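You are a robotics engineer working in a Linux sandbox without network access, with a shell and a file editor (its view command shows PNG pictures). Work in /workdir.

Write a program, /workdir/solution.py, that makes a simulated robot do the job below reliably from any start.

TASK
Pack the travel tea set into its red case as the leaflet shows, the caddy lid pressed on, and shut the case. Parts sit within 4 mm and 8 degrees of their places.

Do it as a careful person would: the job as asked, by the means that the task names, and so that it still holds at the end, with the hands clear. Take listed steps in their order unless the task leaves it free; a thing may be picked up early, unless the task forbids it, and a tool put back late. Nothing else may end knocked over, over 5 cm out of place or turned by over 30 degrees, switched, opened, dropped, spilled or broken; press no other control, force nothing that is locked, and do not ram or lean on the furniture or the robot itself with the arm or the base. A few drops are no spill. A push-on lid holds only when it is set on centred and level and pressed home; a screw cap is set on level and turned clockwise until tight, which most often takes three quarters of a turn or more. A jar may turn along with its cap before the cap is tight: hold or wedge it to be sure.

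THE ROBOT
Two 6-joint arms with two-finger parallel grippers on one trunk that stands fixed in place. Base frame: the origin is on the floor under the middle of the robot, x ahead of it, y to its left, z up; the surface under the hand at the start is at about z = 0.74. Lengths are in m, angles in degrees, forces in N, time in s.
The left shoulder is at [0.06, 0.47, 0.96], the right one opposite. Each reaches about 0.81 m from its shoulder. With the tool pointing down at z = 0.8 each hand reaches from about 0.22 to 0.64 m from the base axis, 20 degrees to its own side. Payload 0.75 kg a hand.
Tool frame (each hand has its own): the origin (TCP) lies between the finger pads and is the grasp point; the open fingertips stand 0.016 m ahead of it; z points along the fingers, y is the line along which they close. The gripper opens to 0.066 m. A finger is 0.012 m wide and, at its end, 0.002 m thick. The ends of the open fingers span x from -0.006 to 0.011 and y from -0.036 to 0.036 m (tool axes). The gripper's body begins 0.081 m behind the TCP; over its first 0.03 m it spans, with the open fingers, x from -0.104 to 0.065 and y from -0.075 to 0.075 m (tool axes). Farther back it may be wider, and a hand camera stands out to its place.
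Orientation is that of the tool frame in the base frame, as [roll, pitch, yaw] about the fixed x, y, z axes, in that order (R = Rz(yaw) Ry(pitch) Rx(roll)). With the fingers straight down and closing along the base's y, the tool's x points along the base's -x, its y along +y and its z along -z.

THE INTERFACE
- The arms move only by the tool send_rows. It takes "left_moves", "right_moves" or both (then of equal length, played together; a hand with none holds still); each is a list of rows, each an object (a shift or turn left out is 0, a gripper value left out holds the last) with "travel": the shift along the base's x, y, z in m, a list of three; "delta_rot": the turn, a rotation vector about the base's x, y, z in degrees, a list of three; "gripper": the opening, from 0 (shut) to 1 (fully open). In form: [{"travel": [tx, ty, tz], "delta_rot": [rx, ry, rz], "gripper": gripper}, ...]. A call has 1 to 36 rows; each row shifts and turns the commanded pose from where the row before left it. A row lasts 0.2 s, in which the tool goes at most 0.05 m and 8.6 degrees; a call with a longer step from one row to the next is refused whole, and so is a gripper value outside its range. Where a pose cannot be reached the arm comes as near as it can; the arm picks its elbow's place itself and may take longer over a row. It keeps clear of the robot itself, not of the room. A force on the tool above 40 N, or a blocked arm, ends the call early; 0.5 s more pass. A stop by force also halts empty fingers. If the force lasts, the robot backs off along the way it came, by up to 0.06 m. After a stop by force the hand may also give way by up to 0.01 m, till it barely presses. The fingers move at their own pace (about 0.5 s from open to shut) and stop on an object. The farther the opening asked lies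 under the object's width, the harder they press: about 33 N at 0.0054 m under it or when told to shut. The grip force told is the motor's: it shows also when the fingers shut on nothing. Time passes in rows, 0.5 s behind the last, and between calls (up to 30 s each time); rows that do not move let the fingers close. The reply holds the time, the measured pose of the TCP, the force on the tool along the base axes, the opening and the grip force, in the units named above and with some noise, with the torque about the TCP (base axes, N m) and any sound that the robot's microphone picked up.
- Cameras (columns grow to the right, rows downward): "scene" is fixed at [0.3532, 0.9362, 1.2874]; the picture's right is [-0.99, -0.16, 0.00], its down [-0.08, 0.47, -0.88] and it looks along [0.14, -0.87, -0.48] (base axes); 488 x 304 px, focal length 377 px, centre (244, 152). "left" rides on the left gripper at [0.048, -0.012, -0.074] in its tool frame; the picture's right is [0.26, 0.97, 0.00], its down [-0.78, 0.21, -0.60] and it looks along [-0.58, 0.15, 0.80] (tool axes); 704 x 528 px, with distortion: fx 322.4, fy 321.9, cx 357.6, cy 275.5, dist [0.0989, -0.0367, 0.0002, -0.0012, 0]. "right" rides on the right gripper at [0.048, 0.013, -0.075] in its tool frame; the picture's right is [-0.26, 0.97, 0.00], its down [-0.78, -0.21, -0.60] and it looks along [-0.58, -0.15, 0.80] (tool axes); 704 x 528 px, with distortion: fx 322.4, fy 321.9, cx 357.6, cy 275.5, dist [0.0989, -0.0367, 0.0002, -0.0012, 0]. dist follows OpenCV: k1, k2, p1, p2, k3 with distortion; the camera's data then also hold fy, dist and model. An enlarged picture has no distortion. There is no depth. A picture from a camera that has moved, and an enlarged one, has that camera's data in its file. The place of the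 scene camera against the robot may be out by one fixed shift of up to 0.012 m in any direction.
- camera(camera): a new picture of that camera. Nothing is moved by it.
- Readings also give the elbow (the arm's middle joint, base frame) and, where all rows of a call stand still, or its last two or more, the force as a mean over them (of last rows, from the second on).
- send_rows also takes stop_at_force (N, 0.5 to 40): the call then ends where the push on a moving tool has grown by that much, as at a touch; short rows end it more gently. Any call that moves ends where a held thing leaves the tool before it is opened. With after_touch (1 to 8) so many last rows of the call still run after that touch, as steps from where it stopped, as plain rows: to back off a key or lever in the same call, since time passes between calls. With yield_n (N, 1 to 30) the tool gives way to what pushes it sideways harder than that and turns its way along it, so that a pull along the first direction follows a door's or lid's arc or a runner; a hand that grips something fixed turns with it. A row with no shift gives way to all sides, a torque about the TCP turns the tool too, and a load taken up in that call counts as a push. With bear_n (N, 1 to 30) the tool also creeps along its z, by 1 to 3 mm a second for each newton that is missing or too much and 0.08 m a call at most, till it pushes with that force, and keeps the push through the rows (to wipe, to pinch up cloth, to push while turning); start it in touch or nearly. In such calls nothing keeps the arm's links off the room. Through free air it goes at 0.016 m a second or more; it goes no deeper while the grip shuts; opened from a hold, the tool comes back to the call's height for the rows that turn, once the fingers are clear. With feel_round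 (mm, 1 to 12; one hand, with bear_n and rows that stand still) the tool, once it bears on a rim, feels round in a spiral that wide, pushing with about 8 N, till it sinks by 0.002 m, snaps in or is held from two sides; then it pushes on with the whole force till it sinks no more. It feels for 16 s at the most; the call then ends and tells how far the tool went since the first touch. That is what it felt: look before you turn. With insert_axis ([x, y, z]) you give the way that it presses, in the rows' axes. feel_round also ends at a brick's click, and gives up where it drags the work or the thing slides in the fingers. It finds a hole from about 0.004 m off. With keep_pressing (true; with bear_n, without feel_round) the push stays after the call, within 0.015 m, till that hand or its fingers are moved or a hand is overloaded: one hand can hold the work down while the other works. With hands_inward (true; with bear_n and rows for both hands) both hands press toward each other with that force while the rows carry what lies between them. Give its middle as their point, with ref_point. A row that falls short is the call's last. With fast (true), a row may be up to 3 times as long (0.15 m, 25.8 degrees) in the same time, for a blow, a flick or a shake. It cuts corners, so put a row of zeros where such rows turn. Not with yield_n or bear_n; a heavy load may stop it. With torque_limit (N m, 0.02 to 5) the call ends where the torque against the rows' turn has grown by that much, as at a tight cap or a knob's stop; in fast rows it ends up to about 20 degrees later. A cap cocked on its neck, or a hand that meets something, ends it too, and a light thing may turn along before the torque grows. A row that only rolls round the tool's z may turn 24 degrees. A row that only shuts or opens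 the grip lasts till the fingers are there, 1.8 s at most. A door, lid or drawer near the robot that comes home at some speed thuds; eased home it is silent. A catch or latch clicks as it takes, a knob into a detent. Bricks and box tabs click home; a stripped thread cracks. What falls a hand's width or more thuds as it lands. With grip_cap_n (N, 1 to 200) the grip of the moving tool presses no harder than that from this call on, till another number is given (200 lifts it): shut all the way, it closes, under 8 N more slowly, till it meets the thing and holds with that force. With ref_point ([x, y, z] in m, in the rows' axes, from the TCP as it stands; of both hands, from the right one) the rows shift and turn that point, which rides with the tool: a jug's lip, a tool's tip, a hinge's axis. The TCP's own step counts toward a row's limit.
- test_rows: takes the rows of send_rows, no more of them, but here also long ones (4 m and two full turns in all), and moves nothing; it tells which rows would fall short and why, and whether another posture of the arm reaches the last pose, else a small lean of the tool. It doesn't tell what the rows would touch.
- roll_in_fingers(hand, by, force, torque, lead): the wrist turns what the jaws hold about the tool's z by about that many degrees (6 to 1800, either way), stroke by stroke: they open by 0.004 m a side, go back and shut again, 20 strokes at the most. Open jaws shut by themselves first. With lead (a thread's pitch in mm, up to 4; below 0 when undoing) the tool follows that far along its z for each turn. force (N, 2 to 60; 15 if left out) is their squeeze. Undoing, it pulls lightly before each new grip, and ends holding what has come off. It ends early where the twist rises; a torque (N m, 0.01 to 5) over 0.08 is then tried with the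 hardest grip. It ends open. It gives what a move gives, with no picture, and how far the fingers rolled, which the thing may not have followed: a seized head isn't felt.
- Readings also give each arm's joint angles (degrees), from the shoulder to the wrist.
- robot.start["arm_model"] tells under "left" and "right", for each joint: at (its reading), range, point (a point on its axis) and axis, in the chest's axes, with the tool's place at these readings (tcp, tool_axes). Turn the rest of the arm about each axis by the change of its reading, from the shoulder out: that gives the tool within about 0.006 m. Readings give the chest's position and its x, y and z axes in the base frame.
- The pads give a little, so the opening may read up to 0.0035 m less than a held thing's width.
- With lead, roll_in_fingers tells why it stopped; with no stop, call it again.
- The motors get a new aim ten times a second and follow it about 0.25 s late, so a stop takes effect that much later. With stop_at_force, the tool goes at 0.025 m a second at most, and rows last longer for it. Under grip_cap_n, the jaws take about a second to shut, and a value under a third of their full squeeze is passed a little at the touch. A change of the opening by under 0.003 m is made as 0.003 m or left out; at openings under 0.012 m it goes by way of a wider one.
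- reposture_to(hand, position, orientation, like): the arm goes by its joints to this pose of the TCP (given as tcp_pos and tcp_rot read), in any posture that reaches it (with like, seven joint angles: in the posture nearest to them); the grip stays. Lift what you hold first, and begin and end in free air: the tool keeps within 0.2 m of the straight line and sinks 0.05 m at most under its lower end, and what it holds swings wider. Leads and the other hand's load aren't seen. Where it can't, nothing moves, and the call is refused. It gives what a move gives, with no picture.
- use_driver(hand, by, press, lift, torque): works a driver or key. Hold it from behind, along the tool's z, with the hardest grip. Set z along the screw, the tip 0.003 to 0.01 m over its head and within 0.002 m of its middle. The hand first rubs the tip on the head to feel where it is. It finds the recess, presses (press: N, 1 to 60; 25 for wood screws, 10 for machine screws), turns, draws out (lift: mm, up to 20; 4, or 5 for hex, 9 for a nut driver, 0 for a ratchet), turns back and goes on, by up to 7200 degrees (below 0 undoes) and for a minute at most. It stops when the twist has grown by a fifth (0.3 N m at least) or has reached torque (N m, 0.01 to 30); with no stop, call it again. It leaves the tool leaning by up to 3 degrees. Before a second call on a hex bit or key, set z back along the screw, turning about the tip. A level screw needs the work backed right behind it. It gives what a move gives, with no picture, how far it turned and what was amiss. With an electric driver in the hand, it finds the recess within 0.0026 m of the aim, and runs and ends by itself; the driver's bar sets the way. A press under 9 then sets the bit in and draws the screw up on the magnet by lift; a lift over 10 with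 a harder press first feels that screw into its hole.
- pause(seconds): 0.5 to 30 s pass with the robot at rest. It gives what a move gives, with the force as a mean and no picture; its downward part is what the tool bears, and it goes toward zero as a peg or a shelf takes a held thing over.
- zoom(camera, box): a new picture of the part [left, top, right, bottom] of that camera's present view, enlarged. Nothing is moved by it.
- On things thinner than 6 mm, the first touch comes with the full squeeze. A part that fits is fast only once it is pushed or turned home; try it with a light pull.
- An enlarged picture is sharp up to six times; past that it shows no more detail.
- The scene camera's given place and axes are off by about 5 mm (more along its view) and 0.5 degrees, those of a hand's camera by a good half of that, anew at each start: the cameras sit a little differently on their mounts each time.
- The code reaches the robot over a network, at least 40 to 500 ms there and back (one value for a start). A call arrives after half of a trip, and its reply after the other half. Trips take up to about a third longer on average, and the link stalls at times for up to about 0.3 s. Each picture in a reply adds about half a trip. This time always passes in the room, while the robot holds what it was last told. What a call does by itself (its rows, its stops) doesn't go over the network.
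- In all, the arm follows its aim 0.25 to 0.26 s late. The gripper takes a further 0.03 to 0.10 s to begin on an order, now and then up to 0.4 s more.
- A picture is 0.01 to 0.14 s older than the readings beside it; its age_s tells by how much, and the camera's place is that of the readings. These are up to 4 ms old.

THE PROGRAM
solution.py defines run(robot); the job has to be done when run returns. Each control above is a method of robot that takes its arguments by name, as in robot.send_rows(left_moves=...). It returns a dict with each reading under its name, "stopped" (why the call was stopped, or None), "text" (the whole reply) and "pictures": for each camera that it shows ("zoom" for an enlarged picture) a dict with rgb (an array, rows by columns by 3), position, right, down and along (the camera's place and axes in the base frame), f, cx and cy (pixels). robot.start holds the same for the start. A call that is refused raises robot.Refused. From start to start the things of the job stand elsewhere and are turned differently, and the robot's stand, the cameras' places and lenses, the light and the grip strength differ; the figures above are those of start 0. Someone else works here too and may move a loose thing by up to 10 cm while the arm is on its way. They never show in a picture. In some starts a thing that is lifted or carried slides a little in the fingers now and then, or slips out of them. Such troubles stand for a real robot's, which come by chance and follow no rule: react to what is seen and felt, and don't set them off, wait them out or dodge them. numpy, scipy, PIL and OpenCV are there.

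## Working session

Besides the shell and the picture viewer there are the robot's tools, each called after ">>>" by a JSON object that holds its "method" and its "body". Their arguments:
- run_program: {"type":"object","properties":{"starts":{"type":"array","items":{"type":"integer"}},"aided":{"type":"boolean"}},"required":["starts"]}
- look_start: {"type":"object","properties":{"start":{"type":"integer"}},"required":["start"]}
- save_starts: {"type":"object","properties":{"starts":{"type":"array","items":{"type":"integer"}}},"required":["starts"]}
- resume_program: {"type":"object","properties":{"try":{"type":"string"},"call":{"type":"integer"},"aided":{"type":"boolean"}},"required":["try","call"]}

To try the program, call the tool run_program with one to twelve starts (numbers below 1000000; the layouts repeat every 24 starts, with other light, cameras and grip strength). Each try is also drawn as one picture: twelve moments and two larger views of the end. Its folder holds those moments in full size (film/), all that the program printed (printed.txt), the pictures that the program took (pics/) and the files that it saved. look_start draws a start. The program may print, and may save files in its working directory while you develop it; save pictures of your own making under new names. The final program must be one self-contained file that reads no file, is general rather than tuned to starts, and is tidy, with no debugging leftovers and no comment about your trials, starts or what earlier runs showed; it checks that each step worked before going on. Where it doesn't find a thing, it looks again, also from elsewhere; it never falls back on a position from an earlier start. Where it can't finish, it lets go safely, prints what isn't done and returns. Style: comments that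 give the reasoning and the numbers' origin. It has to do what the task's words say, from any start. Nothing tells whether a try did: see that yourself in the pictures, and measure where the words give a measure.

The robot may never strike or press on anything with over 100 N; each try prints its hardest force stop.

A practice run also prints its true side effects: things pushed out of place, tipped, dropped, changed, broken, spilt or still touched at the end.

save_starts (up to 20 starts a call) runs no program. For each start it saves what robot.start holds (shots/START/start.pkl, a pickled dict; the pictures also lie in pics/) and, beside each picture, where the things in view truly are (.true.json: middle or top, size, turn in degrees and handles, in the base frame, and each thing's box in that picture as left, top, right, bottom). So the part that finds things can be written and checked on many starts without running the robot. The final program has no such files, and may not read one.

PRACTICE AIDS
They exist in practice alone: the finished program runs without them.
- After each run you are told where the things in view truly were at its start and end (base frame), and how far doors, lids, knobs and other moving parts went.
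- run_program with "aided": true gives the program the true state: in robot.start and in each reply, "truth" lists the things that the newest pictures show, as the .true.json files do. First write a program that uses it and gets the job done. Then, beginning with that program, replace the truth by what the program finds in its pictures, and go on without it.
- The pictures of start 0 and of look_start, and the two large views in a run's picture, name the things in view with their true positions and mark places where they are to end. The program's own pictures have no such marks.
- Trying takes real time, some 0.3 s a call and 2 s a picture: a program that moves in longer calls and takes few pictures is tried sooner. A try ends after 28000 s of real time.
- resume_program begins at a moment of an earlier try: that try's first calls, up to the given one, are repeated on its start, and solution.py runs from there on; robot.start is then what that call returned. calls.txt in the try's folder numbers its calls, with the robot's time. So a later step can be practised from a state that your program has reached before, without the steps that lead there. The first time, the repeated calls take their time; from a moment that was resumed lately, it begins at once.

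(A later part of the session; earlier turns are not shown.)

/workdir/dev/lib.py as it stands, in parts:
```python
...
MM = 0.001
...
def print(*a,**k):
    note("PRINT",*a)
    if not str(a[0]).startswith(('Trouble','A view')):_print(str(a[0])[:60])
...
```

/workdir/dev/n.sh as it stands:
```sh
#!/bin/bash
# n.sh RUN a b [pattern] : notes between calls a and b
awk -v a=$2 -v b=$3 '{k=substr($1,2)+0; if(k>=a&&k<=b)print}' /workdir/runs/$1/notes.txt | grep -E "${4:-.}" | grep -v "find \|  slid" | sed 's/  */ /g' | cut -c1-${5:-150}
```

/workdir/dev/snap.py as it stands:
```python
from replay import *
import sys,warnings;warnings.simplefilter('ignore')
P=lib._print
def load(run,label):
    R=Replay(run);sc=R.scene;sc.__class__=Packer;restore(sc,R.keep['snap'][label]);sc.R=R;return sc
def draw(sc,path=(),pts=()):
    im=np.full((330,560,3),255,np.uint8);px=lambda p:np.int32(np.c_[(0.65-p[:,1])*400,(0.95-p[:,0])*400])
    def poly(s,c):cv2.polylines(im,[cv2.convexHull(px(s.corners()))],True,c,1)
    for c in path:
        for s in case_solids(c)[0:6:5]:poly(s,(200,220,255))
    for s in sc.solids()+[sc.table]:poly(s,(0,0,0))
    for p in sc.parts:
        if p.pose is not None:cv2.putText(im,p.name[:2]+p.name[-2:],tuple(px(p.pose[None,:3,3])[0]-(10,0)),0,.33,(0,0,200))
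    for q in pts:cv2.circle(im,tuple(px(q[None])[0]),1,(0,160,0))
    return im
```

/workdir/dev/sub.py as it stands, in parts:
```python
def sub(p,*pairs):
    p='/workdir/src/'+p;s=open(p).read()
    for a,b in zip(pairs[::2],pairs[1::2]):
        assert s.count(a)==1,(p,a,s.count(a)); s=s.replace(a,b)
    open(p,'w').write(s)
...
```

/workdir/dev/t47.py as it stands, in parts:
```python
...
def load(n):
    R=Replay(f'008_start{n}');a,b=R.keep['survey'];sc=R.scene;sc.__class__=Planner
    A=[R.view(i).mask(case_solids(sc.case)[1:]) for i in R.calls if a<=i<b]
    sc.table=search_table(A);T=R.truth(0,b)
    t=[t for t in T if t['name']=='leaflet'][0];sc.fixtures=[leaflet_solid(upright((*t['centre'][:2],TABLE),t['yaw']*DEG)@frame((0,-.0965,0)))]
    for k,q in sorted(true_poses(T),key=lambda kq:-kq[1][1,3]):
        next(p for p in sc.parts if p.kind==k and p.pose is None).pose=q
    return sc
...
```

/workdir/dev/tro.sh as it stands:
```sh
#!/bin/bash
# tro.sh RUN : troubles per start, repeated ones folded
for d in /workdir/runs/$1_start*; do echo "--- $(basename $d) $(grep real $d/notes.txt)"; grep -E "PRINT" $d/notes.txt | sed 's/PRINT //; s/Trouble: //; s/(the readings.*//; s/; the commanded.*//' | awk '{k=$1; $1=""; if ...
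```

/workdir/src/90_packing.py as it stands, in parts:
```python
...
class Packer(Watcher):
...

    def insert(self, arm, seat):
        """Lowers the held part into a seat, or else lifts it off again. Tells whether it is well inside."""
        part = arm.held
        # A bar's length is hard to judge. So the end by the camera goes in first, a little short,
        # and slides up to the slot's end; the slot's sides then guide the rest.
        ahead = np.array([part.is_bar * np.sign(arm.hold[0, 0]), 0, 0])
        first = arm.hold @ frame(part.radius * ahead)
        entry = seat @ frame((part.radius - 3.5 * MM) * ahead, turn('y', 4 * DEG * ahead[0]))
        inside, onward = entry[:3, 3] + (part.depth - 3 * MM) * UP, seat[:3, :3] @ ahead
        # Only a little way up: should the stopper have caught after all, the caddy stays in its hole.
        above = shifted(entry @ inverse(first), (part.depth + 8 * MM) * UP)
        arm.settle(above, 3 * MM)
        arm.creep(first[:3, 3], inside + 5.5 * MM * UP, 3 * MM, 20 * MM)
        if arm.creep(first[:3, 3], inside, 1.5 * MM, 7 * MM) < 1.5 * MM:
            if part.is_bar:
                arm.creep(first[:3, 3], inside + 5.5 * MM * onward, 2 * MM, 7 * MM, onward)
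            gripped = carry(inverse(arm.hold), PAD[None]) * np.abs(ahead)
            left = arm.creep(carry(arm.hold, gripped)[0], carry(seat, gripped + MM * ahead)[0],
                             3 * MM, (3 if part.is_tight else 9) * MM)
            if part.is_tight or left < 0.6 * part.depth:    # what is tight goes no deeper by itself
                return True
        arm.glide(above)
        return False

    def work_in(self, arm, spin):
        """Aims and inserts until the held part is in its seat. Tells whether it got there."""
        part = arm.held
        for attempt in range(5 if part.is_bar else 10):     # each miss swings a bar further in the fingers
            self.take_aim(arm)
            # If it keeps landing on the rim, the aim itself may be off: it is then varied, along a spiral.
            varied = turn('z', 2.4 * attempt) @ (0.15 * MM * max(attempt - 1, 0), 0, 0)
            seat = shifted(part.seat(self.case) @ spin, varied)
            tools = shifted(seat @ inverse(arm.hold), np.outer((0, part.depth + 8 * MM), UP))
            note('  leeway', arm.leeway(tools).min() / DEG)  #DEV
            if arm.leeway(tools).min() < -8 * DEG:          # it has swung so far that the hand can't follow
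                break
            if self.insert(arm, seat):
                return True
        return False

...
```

```bash
cd /workdir/dev; cat sub.py; python3 - <<'E'
from sub import sub
sub('90_packing.py',
'''    def insert(self, arm, seat):
        """Lowers the held part into a seat, or else lifts it off again. Tells whether it is well inside."""
        part = arm.held
        # A bar's length is hard to judge. So the end by the camera goes in first, a little short,
        # and slides up to the slot's end; the slot's sides then guide the rest.
''','''    def insert(self, arm, seat, beyond):
        """Lowers the held part into a seat, or else lifts it off again. Tells whether it is well inside."""
        part = arm.held
        # A bar's length is hard to judge. So the end by the camera goes in first, a little short, and
        # slides up to the slot's end, aiming that far beyond it; the slot's sides then guide the rest.
''',
'''inside + 5.5 * MM * onward, 2 * MM''','''inside + (4.5 * MM + beyond) * onward, 2 * MM''',
'''gripped + MM * ahead''','''gripped + beyond * ahead''',
'''            if self.insert(arm, seat):''','''            if self.insert(arm, seat, (1 + 1.5 * min(attempt, 2)) * MM):''')
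E
cd ..; python3 dev/build.py; cat src/80_watching.py
```

```text
def sub(p,*pairs):
    p='/workdir/src/'+p;s=open(p).read()
    for a,b in zip(pairs[::2],pairs[1::2]):
        assert s.count(a)==1,(p,a,s.count(a)); s=s.replace(a,b)
    open(p,'w').write(s)
def cut(p,a,b,new):
    p='/workdir/src/'+p;s=open(p).read();i=s.index(a);j=s.index(b,i) if b else len(s)
    open(p,'w').write(s[:i]+new+s[j:])
2604 lines


# ---------------------------------------------------------------- seeing things again

class Watcher(Planner):
    """Keeps the scene up to date, as things slide, fall or are moved by someone else."""

    def hide(self, view, outline, pose, without):
        """Masks whatever stands between the camera and an outline."""
        points = carry(pose, outline[:, 0]) + 3 * MM * UP       # clear of what it stands on
        return view.mask([solid for solid in self.solids(without + ['lost'])
                          if solid.hides(view.eye[:3, 3], points).any()])

    def nearest_first(self, place):
        """The arms, first the one that more easily looks at a place."""
        return sorted(self.arms, key=lambda arm: norm(place - arm.shoulder) - 0.15 * (arm is self.busy))

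    # -- the case

    def fit_case(self, view):
        self.hide(view, FOAM_OUTLINE, self.case, ['tray'])
        return Fit([view], FOAM_OUTLINE, self.case, [3 * MM, 3 * MM, 0.5 * MM, 0.1 * DEG, 0.1 * DEG, DEG],
                   (12, 8, 5, 3, 2), signed=True)

    def see_case(self, view):
        """Finds the foam as this camera sees it from here, if it shows at all."""
        fit = self.fit_case(view)
        shown('case', view, FOAM_OUTLINE, fit, as_six(inverse(self.case) @ fit.pose))  #DEV
        if fit.seen >= 20:
            if fit.share < 0.4:
                raise Trouble('the case is not where it was')
            self.put_case(fit.pose)

    def anchored(self, views):
        """Copies of the views, each with its camera's pose made to agree with the foam that it shows."""
        views = [copy.copy(view) for view in views]
        for view in views:
            fit = self.fit_case(view)
            if fit.hits > 30 and fit.share > 0.5:
                view.eye = self.case @ inverse(fit.pose) @ view.eye
        return views

    def find_case_again(self):
        """Looks at the whole case from some way off, for where it stands and how far its lid is open."""
        for arm in self.nearest_first(self.case[:3, 3]) * 3:
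            for view in self.scan(arm, carry(self.case, FOAM_OUTLINE[::4, 0]), 1, (0.25, 0.45)):
                fits = [self.fit_case(view)]
                for guess in search_case(view.mask([]))[:4] if fits[0].share < 0.7 else []:
                    with self.supposing(case=upright((*guess.pose[:2, 3], FOAM_TOP), yaw_of(guess.pose))):
                        fits.append(self.fit_case(view))
                fit = max(fits, key=lambda fit: fit.hits)
                shown('case', view, FOAM_OUTLINE, fit, as_six(inverse(self.case) @ fit.pose))  #DEV
                if fit.hits > 30 and fit.share > 0.55:
                    return self.put_case(fit.pose)
        raise Trouble('the case cannot be made out')

    def see_lid(self):
        """Finds how far the lid is open."""
        outline, angles = lid_outline(), np.arange(0, LID_OPEN + DEG, DEG)
        points = carry(lid_pose(self.case, self.lid_angle), outline[::5, 0]) + 0.02 * UP
        views = [view.mask([]) for view in self.scan(self.busy, points, 2, (0.25, 0.45))]
        if not views:
            raise Trouble('the lid cannot be seen')
        lid = inverse(self.case) @ ranked(views, outline, lid_pose(self.case, angles), 3)[0]
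        self.lid_angle = tilt_of(lid)
        note('lid at', self.lid_angle / DEG)  #DEV

    # -- the parts

    def exchange(self, part, other):
        """From now on knows a part in its other form, standing or toppled."""
        self.parts[self.parts.index(part)] = other
        return other

    def lose(self, part):
        """Notes that a part is not where it was. Returns the trouble that this is."""
        place, part = np.r_[part.pose[:2, 3], TABLE], self.exchange(part, part.standing)
        part.lost_at, part.pose, part.packed = place, None, False
        return Trouble(f'the {part.name} is not where it was')

    def feel_held(self, arm):
        """The pads give by up to 3.5 mm; fingers that have shut twice as far are empty."""
        part = arm.held
        part.pose = arm.tool @ arm.hold
        if arm.opening < max(arm.width - 7 * MM, 0.5 * MM):
            arm.held = None
            raise self.lose(part)

    def see_held(self, view):
        """Finds how the part lies in the fingers, where it may have slid or swung. Tells whether it could."""
        arm, part = view.arm, view.arm.held
        self.feel_held(arm)
        pad = view.tool @ frame(PAD)
        in_pad = frame(-PAD) @ arm.hold
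        outline = moved(part.edges(), in_pad)
        fits = []
        for reach in (1, 3):
            moves = small_move(grid(span(3 * reach, 1) * MM, (0,), span(4 * reach, 1) * MM,
                                    (0,), span(9 * reach, 1.5) * DEG, (0,)))
            fits.append(locate([view.mask([])], outline, pad @ moves, 2, [2 * MM] * 3 + [2 * DEG, 5 * DEG, 2 * DEG]))
            if fits[-1].share > 0.6:
                break
        fit = max(fits, key=lambda fit: fit.hits)
        shown('held', view, outline, fit, as_six(inverse(pad) @ fit.pose))  #DEV
        if fit.share > 0.35:
            part.pose = fit.pose @ in_pad
            arm.hold = inverse(view.tool) @ part.pose
        return fit.share > 0.35

    def fit_home(self, views, part, within):
        """Fits a part as sitting right down in its seat, up to that far from where it is thought to be."""
        outline, shifts = part.edges(sunk=True), span(within, MM)
        home = upright((*part.pose[:2, 3], part.seat(self.case)[2, 3]), yaw_of(part.pose))
        for view in views:
            self.hide(view, outline, home, [part] + self.supports(part, home))
        fit = locate(views, outline, home @ frame(grid(shifts, shifts, (0,))), 1.5,
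                     [within, within, 0.1 * MM, 0.1 * DEG, 0.1 * DEG, 3 * DEG])
        shown(part.name, views[0], outline, fit, as_six(inverse(part.seat(self.case)) @ fit.pose))  #DEV
        return fit

    def fit_seated(self, views, part):
        """Fits a part at its seat: as being home, unless it clearly stands proud or askew."""
        home, outline = self.fit_home(views, part, 4 * MM), part.edges(sunk=True)
        if home.share < 0.8:
            guess = part.pose if tilt_of(part.pose) > 5 * DEG else shifted(home.pose, 4 * MM * UP)
            askew = fit_askew(views, part, outline, guess)
            if askew.hits > max(1.2 * home.hits, 20) and askew.share > 0.55 and askew.pose[2, 3] > home.pose[2, 3] - MM:
                shown(part.name, views[0], outline, askew, as_six(inverse(part.seat(self.case)) @ askew.pose))  #DEV
                return askew
        return home

    def see_part(self, views, part):
        """Finds a part near where it was."""
        if self.at_seat(part, part.pose):
            fit = self.fit_seated(views, part)
        else:
            fit = fit_standing([self.hide(view, part.outline, part.pose, [part]) for view in views],
                               part, part.pose, afresh=False)
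            shown(part.name, views[0], part.edges(), fit, as_six(inverse(part.pose) @ fit.pose))  #DEV
        # A part that is there bears out over half of its outline, the wood's grain about a third.
        if fit.share < 0.45 or off_colour(views, part, fit.pose) > 0.28:
            note('hue', off_colour(views, part, fit.pose))  #DEV
            raise self.lose(part)
        part.seen_at(fit.pose)

    def see_from_above(self, part, close_view):
        """A second look at a seated part, from where all of it shows and a spout stands out from the foam."""
        views = self.anchored(self.scan(self.busy, carry(part.pose, part.edges(sunk=True)[::4, 0]), 2, (0.14, 0.22)))
        self.see_part(views + [close_view], part)
        if views and part.spout is not None:
            part.pose = turned_to_spout(views, part, part.pose)
        note('above', part.name, self.misfit(part), wrap(yaw_of(part.pose) - yaw_of(self.case)) / DEG, yaw_of(part.pose) / DEG, [t['yaw'] for t in truth_of(part.name)])  #DEV

    def review(self, view, but=None):
        """Checks the loose parts that a view shows well, since any of them may have been moved."""
        for part in self.loose_parts():
            ray = view.eye[:3, 3] - part.pose[:3, 3] - part.height * UP
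            if part is not but and norm(ray) < 0.3 and ray[2] > 0.4 * norm(ray):
                if self.hide(view, part.outline, part.pose, [part]).trace(part.outline, part.pose)[2].mean() > 0.4:
                    self.see_part([view], part)

    def see_toppled(self, views, part, chart):
        """Finds a part that lies on its side, if it does."""
        fits = [fit for floor in (TABLE, FOAM_TOP)
                for fit in search_toppled(views, part.toppled, chart, floor, self.solids(['lost']))]
        fit = max(fits, key=lambda fit: fit.hits * fit.share, default=None)
        if fit: note('toppled', part.name, fit.hits, fit.share, fit.pose[:3, 3] / MM, yaw_of(fit.pose) / DEG)  #DEV
        if fit and fit.hits > 100 and fit.share > 0.55:
            self.exchange(part, part.toppled).seen_at(fit.pose)

    def find_lost(self):
        """Looks for the parts that have gone, round about where they were and then ever further."""
        for radius in (0.14, 0.14, 0.3, 0.3, 1.0):
            lost = [part for part in self.parts if part.pose is None]
            if not lost:
                return
            middle = lost[0].lost_at
            points = middle + grid(span(radius, 0.02), span(radius, 0.02), (0.03,))
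            points = points[(norm(points - middle) < radius) & (self.table.distance(points) < 0)]
            arms = self.nearest_first(middle)[:1 if radius < 0.2 else 2]
            views = [view for arm in arms for view in self.scan(arm, points, 3 if radius < 1 else 7, (0.2, 0.4))]
            if views:
                chart = Chart(points.min(0) - 0.08, points.max(0) + 0.08, 1.5 * MM)
                for part in lost:           # it may be in its seat after all, or have fallen over
                    if norm((part.seat(self.case)[:3, 3] - part.lost_at)[:2]) < 0.03:
                        part.pose = part.seat(self.case)
                        with contextlib.suppress(Trouble):
                            self.see_part(self.anchored(views), part)
                    if part.pose is None and part.toppled:
                        self.see_toppled(views, part, chart)
                # What has slipped from the fingers may also stand in a hole, on the foam or on the bars.
                self.identify(views, chart, (TABLE, FOAM_TOP - 16 * MM, FOAM_TOP - 8 * MM, FOAM_TOP, FOAM_TOP + 9 * MM))
        for part in self.parts:
            if part.pose is None:
                raise Trouble(f'the {part.name} is nowhere to be seen')
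```

>>> {"method": "run_program", "body": {"starts": [48,54], "aided": true}}

```text
start 48: the program ran to its end; ended at 1184 s after 814 calls; force stops 0; side effects: none; picture: runs/035_start48/film.png
truly, at the start (base frame, m): tea case middle [0.438, -0.104, 0.756], turned -96.0 degrees; clay teapot middle [0.518, -0.385, 0.769], turned 83.0 degrees; infuser basket middle [0.633, 0.264, 0.762], turned -30.0 degrees; porcelain jug middle [0.423, 0.277, 0.774], turned -10.0 degrees; brass strainer middle [0.537, -0.533, 0.752], turned -65.0 degrees; small tea caddy middle [0.355, 0.192, 0.77], turned 179.0 degrees; caddy stopper middle [0.554, 0.441, 0.75], turned -139.0 degrees; small tea cup middle [0.529, 0.155, 0.758], turned -111.0 degrees; small tea cup middle [0.538, 0.291, 0.758], turned -4.0 degrees; small tea cup middle [0.403, -0.448, 0.758], turned 43.0 degrees; small tea cup middle [0.362, -0.351, 0.758], turned 74.0 degrees; bamboo tongs middle [0.412, 0.387, 0.748], turned -5.0 degrees; caddy lid middle [0.336, -0.537, 0.756], turned 107.0 degrees; tea case lid middle [0.631, -0.123, 0.874], turned to 102.0 degrees (shut 0.0, open 102.0)
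truly, at the end (base frame, m): tea case middle [0.404, -0.073, 0.756], turned -92.0 degrees; clay teapot middle [0.458, 0.023, 0.783], turned -92.0 degrees; infuser basket middle [0.466, 0.022, 0.798], turned -61.0 degrees; teapot lid middle [0.467, 0.022, 0.826], turned -19.0 degrees; porcelain jug middle [0.457, -0.068, 0.787], turned -92.0 degrees; brass strainer middle [0.463, -0.068, 0.818], turned -6.0 degrees; small tea caddy middle [0.46, -0.16, 0.784], turned 103.0 degrees; small tea cup middle [0.341, -0.036, 0.772], turned -147.0 degrees; small tea cup middle [0.342, 0.037, 0.772], turned -43.0 degrees; small tea cup middle [0.336, -0.181, 0.772], turned 93.0 degrees; small tea cup middle [0.338, -0.108, 0.772], turned 102.0 degrees; bamboo tongs middle [0.401, -0.015, 0.771], turned -92.0 degrees; bamboo scoop middle [0.397, -0.164, 0.771], turned 88.0 degrees; caddy lid middle [0.46, -0.16, 0.818], turned 166.0 degrees; tea case lid middle [0.401, -0.073, 0.829], turned to -0.0 degrees (shut 0.0, open 102.0)
truly, parts that move: tea case lid turns from 0 (shut) to 102 (open) degrees: 102 at the start, -0 to 102 on the way, -0 at the end
The tea set is packed and the case is shut.

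start 54: the program ran to its end; ended at 1714 s after 1046 calls; force stops 7, the hardest at 43 N; side effects: none; picture: runs/035_start54/film.png
truly, at the start (base frame, m): tea case middle [0.463, -0.005, 0.756], turned -88.0 degrees; clay teapot middle [0.321, -0.262, 0.769], turned -26.0 degrees; infuser basket middle [0.587, 0.215, 0.762], turned 69.0 degrees; teapot lid middle [0.4, -0.428, 0.752], turned -125.0 degrees; porcelain jug middle [0.325, 0.301, 0.774], turned -171.0 degrees; brass strainer middle [0.49, -0.259, 0.752], turned -82.0 degrees; small tea caddy middle [0.334, 0.205, 0.77], turned -80.0 degrees; caddy stopper middle [0.347, 0.391, 0.75], turned 150.0 degrees; small tea cup middle [0.473, 0.215, 0.758], turned -114.0 degrees; small tea cup middle [0.447, 0.298, 0.758], turned 59.0 degrees; small tea cup middle [0.53, -0.337, 0.758], turned -167.0 degrees; small tea cup middle [0.307, -0.372, 0.758], turned 149.0 degrees; bamboo tongs middle [0.606, 0.288, 0.748], turned 175.0 degrees; bamboo scoop middle [0.73, -0.309, 0.748], turned 71.0 degrees; caddy lid middle [0.627, -0.241, 0.756], turned 72.0 degrees; tea case lid middle [0.656, 0.003, 0.874], turned to 102.0 degrees (shut 0.0, open 102.0)
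truly, at the end (base frame, m): tea case middle [0.463, -0.007, 0.756], turned -88.0 degrees; clay teapot middle [0.51, 0.093, 0.783], turned -89.0 degrees; infuser basket middle [0.516, 0.094, 0.798], turned 53.0 degrees; teapot lid middle [0.515, 0.093, 0.826], turned 120.0 degrees; porcelain jug middle [0.515, 0.002, 0.787], turned -88.0 degrees; brass strainer middle [0.52, 0.003, 0.818], turned -21.0 degrees; small tea caddy middle [0.523, -0.088, 0.784], turned 7.0 degrees; caddy stopper middle [0.352, 0.39, 0.75], turned 151.0 degrees; small tea cup middle [0.473, 0.215, 0.758], turned -114.0 degrees; small tea cup middle [0.447, 0.298, 0.758], turned 59.0 degrees; small tea cup middle [0.53, -0.337, 0.758], turned -167.0 degrees; small tea cup middle [0.307, -0.372, 0.758], turned 149.0 degrees; bamboo tongs middle [0.457, 0.05, 0.771], turned -87.0 degrees; bamboo scoop middle [0.465, -0.097, 0.771], turned 93.0 degrees
truly, parts that move: tea case lid turns from 0 (shut) to 102 (open) degrees: 102 at the start, 102 to 102 on the way, 102 at the end
Not done, as no way on was found. The case is not shut. Not
```

```bash
cd /workdir; dev/tro.sh 035 170; cd dev; python3 fin.py 035; grep -n "=====" ../runs/035_start54/notes.txt | cut -c1-60 | tr '\n' ';'
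```

```text
--- 035_start48 [814] real 1350.66 cpu 163.75 
[812]  The tea set is packed and the case is shut. x1
--- 035_start54 [1046] real 1711.62 cpu 310.74 
[720]  the caddy is not where it was x1
[747]  the right arm: stopped in row 7 (right hand): the held thing left the tool x1
[778]  the caddy is not where it was x1
[903]  the left arm: stopped in row 1 (left hand): the force on the tool passed its limit at 41 N x1
[924]  the left arm: stopped in row 1 (left hand): the force on the tool passed its limit at 40 N x2
[970]  the left arm: stopped in row 1 (left hand): the force on the tool passed its limit at 41 N x1
[994]  the left arm: stopped in row 1 (left hand): the force on the tool passed its limit at 42 N x1
[1017]  the left arm: stopped in row 1 (left hand): the force on the tool passed its limit at 43 N x2
[1042]  Not done, as no way on was found. The case is not shut. Not packed: stopper, caddy lid, cup 1, cup 2, cup 3, cup 4 x1
035_48 14 parts; worst cup 4 2.3 mm, teapot 0 deg calls 814 snap click takes 15 troubles 0
035_54 10 parts; worst stopper 513.2 mm, tongs 1 deg calls 1046 takes 20 troubles 10
51:[105] ===== place_case t 236.70 ;52:[105] ===== pack tongs t 236.70 ;71:[152] ===== pack scoop t 327.50 ;101:[230] ===== pack teapot t 437.50 ;119:[275] ===== pack basket t 505.20 ;136:[320] ===== pack teapot lid t 561.80 ;153:[370] ===== pack jug t 645.40 ;187:[447] ===== pack strainer t 751.20 ;217:[518] ===== pack caddy t 839.30 ;294:[730] ===== pack caddy' t 1082.30 ;322:[776] ===== pack caddy'' t 1207.30 ;349:[841] ===== pack caddy''' t 1351.60 ;367:[879] ===== inspect t 1416.90 ;381:[885] ===== pack stopper t 1426.10 ;387:[908] ===== pack stopper' t 1476.00 ;393:[928] ===== pack stopper'' t 1512.80 ;399:[951] ===== pack stopper''' t 1552.50 ;405:[974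] ===== pack stopper'''' t 1592.30 ;411:[998] ===== pack stopper''''' t 1632.70 ;417:[1021] ===== pack stopper'''''' t 1672.50 ;
```

View /workdir/runs/035_start54/film.png

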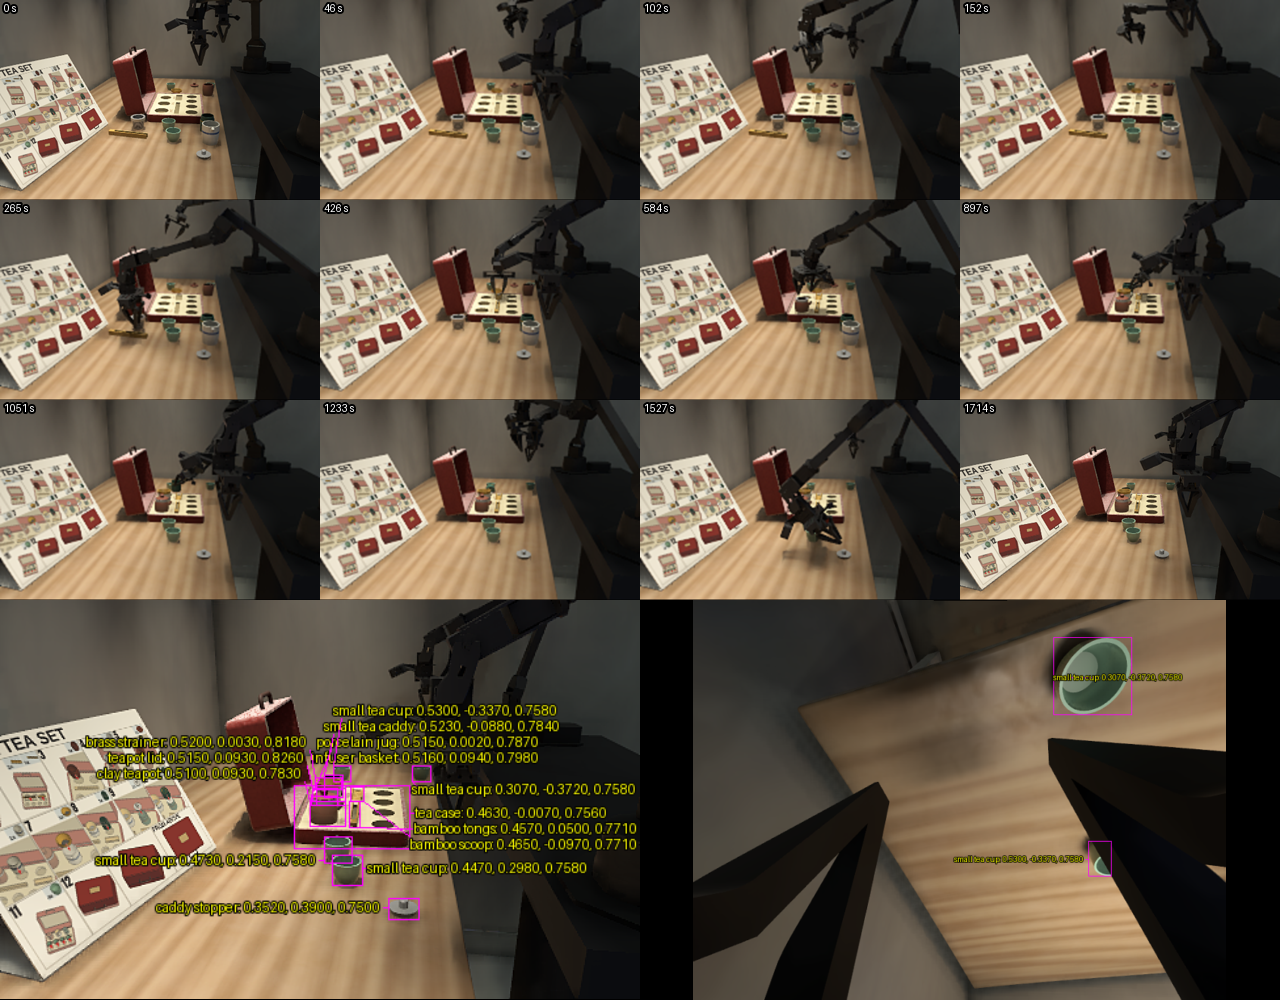

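```bash
cd /workdir; dev/n.sh 035_start54 879 952 . 200; cd dev; python3 - <<'E'
import pickle,numpy as np
st,L,K=pickle.load(open('/workdir/runs/035_start54/log.pkl','rb'))
for i in range(885,908):
    n,k,o=L[i]
    if n=='send_rows':
        side='left' if 'left_moves' in k else 'right'
        print(i,side,len(k[side+'_moves']),o['left_tcp_pos'],o['left_tcp_rot'],o['left_force'],o['left_opening'],o['left_joint angles'],(o['stopped'] or '')[:40])
E
```

```text
[879] see case 21/21 [-0.2,-0.1,0.,0.,0.,-0.] 
[879] see caddy 120/150 [0.2,-0.8,-0.,-0.,-0.,100.] 
[879] ===== inspect t 1416.90 
[885] see tongs 330/461 [0.9,0.9,0.,-0.,0.,0.2] 
[885] inspected tongs 0.31 True 
[885] see scoop 162/206 [-1.1,2.,0.,0.,0.,0.1] 
[885] inspected scoop 0.56 True 
[885] inspected teapot 0.38 True 
[885] inspected basket 0.32 True 
[885] see teapot lid 206/325 [-1.1,-0.9,-0.,-0.,-0.,-100.] 
[885] inspected teapot lid 0.35 True 
[885] inspected jug 0.18 True 
[885] see strainer 295/342 [-1.5,-0.4,0.,-0.,-0.,150.3] 
[885] inspected strainer 0.38 True 
[885] see caddy 243/406 [0.3,-1.2,-0.,-0.,-0.,100.] 
[885] inspected caddy 0.30 True 
[885] ===== pack stopper t 1426.10 
[885] plan stopper left cost=5.57 direct=5.57 grip=[0.,-45.,0.] via=None
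[887] see stopper 113/113 [-0.4,-0.,-1.3,0.,0.,-0.] 
[903] STOPPED stopped in row 1 (left hand): the force on the tool passed its limit at 41 N (the readings are from after the stop); the commanded pose is now the measured one 
[903] PRINT Trouble: the left arm: stopped in row 1 (left hand): the force on the tool passed its limit at 41 N (the readings are from after the stop); the commanded pose is now the measured one 
[908] see case 186/186 [-1.,0.1,0.,-0.,0.,0.] 
[908] ===== pack stopper' t 1476.00 
[908] plan stopper left cost=5.54 direct=5.54 grip=[0.,-45.,0.] via=None
[910] see stopper 114/114 [-0.9,-0.2,-0.2,0.,0.,-0.] 
[924] STOPPED stopped in row 1 (left hand): the force on the tool passed its limit at 40 N (the readings are from after the stop); the commanded pose is now the measured one 
[924] PRINT Trouble: the left arm: stopped in row 1 (left hand): the force on the tool passed its limit at 40 N (the readings are from after the stop); the commanded pose is now the measured one 
[928] see case 184/184 [-0.,0.1,0.1,-0.,-0.,-0.] 
[928] ===== pack stopper'' t 1512.80 
[928] plan stopper left cost=5.53 direct=5.53 grip=[0.,-45.,0.] via=None
[930] see stopper 114/114 [-0.1,-0.6,0.3,0.,0.,-0.] 
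[947] STOPPED stopped in row 1 (left hand): the force on the tool passed its limit at 40 N (the readings are from after the stop); the commanded pose is now the measured one 
[947] PRINT Trouble: the left arm: stopped in row 1 (left hand): the force on the tool passed its limit at 40 N (the readings are from after the stop); the commanded pose is now the measured one 
[951] see case 182/182 [0.1,0.1,-0.1,0.,0.,0.] 
[951] ===== pack stopper''' t 1552.50 
[951] plan stopper left cost=5.52 direct=5.52 grip=[0.,-45.,0.] via=None
885 left 11 [0.3677, 0.3902, 0.7998] [-175.0, -44.0, 173.8] [0.3, 0.5, -0.1] 0.0269 [9.8, 39.9, 0.0, 94.1, 7.5, 89.7, 2.5] 
887 left 7 [0.3611, 0.3925, 0.7763] [-175.2, -44.1, 174.3] [-3.9, 0.1, 0.5] 0.0269 [9.6, 42.3, 0.0, 95.6, 7.5, 86.0, 2.3] 
888 left 1 [0.3622, 0.3921, 0.7725] [-175.3, -43.6, 174.4] [-4.1, 1.0, 4.2] 0.0269 [9.6, 42.6, 0.0, 95.6, 7.5, 85.2, 2.3] 
889 left 1 [0.3617, 0.3924, 0.7665] [-175.3, -43.6, 174.4] [-4.0, 0.2, 4.2] 0.0269 [9.6, 43.4, 0.0, 95.6, 7.5, 84.4, 2.1] 
890 left 1 [0.3618, 0.3924, 0.7613] [-175.3, -43.3, 174.4] [0.3, 0.4, 5.1] 0.0269 [9.6, 44.0, 0.0, 95.6, 7.5, 83.5, 2.0] 
891 left 1 [0.3618, 0.3924, 0.7609] [-175.1, -43.2, 174.1] [3.1, 0.7, 8.5] 0.0269 [9.6, 44.0, 0.0, 95.6, 7.5, 83.4, 1.9] 
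892 left 1 [0.3618, 0.3925, 0.7607] [-175.1, -43.2, 174.1] [6.0, -0.1, 12.3] 0.0269 [9.6, 44.0, 0.0, 95.6, 7.5, 83.4, 1.8] 
893 left 1 [0.3618, 0.3926, 0.7606] [-174.9, -43.1, 174.0] [12.4, -0.4, 16.8] 0.0269 [9.6, 44.0, 0.0, 95.7, 7.6, 83.2, 1.7] 
894 left 1 [0.3617, 0.3926, 0.7606] [-174.8, -43.0, 174.0] [11.7, -0.5, 17.9] 0.0269 [9.5, 43.9, 0.0, 95.8, 7.6, 83.1, 1.7] 
895 left 1 [0.3616, 0.3926, 0.7605] [-174.8, -42.9, 174.1] [12.5, 0.2, 21.7] 0.0269 [9.5, 43.8, 0.0, 95.9, 7.7, 83.0, 1.7] 
896 left 1 [0.3615, 0.3926, 0.7605] [-174.8, -42.7, 174.1] [12.4, 0.7, 22.8] 0.0269 [9.5, 43.7, 0.0, 96.1, 7.7, 82.7, 1.7] 
897 left 1 [0.3614, 0.3926, 0.7605] [-174.8, -42.6, 174.1] [12.3, 0.1, 24.5] 0.0269 [9.5, 43.6, 0.0, 96.2, 7.7, 82.6, 1.7] 
898 left 1 [0.3613, 0.3926, 0.7605] [-174.8, -42.4, 174.2] [14.6, 1.0, 26.4] 0.0269 [9.5, 43.4, 0.0, 96.5, 7.7, 82.3, 1.7] 
899 left 1 [0.3612, 0.3923, 0.7605] [-174.8, -42.2, 174.2] [16.7, 0.7, 28.6] 0.0269 [9.5, 43.3, 0.0, 96.6, 7.8, 82.1, 1.7] 
900 left 1 [0.3611, 0.3923, 0.7605] [-174.8, -42.2, 174.3] [13.7, 1.7, 33.2] 0.0269 [9.5, 43.3, 0.0, 96.7, 7.8, 82.0, 1.7] 
901 left 1 [0.3609, 0.3923, 0.7604] [-174.7, -42.1, 174.3] [16.6, 0.2, 32.9] 0.0269 [9.4, 43.2, 0.0, 96.8, 7.9, 81.9, 1.7] 
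902 left 1 [0.3607, 0.3922, 0.7611] [-174.7, -42.0, 174.4] [3.2, -1.0, 3.4] 0.0269 [9.4, 43.1, 0.0, 97.0, 8.0, 81.8, 1.7] stopped in row 1 (left hand): the force 
903 left 1 [0.3608, 0.3922, 0.7615] [-174.7, -42.1, 174.4] [-3.8, 0.2, -2.8] 0.0269 [9.4, 43.0, 0.0, 96.9, 8.0, 81.9, 1.7] 
904 left 8 [0.3638, 0.392, 0.8131] [-174.6, -41.7, 174.3] [6.1, -0.6, -2.9] 0.0269 [9.4, 36.1, 0.0, 97.1, 7.8, 88.2, 2.5] 
905 right 22 [0.3635, 0.3921, 0.8134] [-174.6, -41.7, 174.3] [4.1, 0.5, -2.8] 0.0269 [9.4, 36.1, 0.0, 97.2, 7.8, 88.2, 2.5] 
906 left 16 [0.416, 0.0505, 1.023] [-157.5, 1.6, 148.8] [3.0, -2.5, -0.6] 0.066 [41.9, 37.4, 0.0, 43.8, 21.8, 92.7, 12.6] 
```

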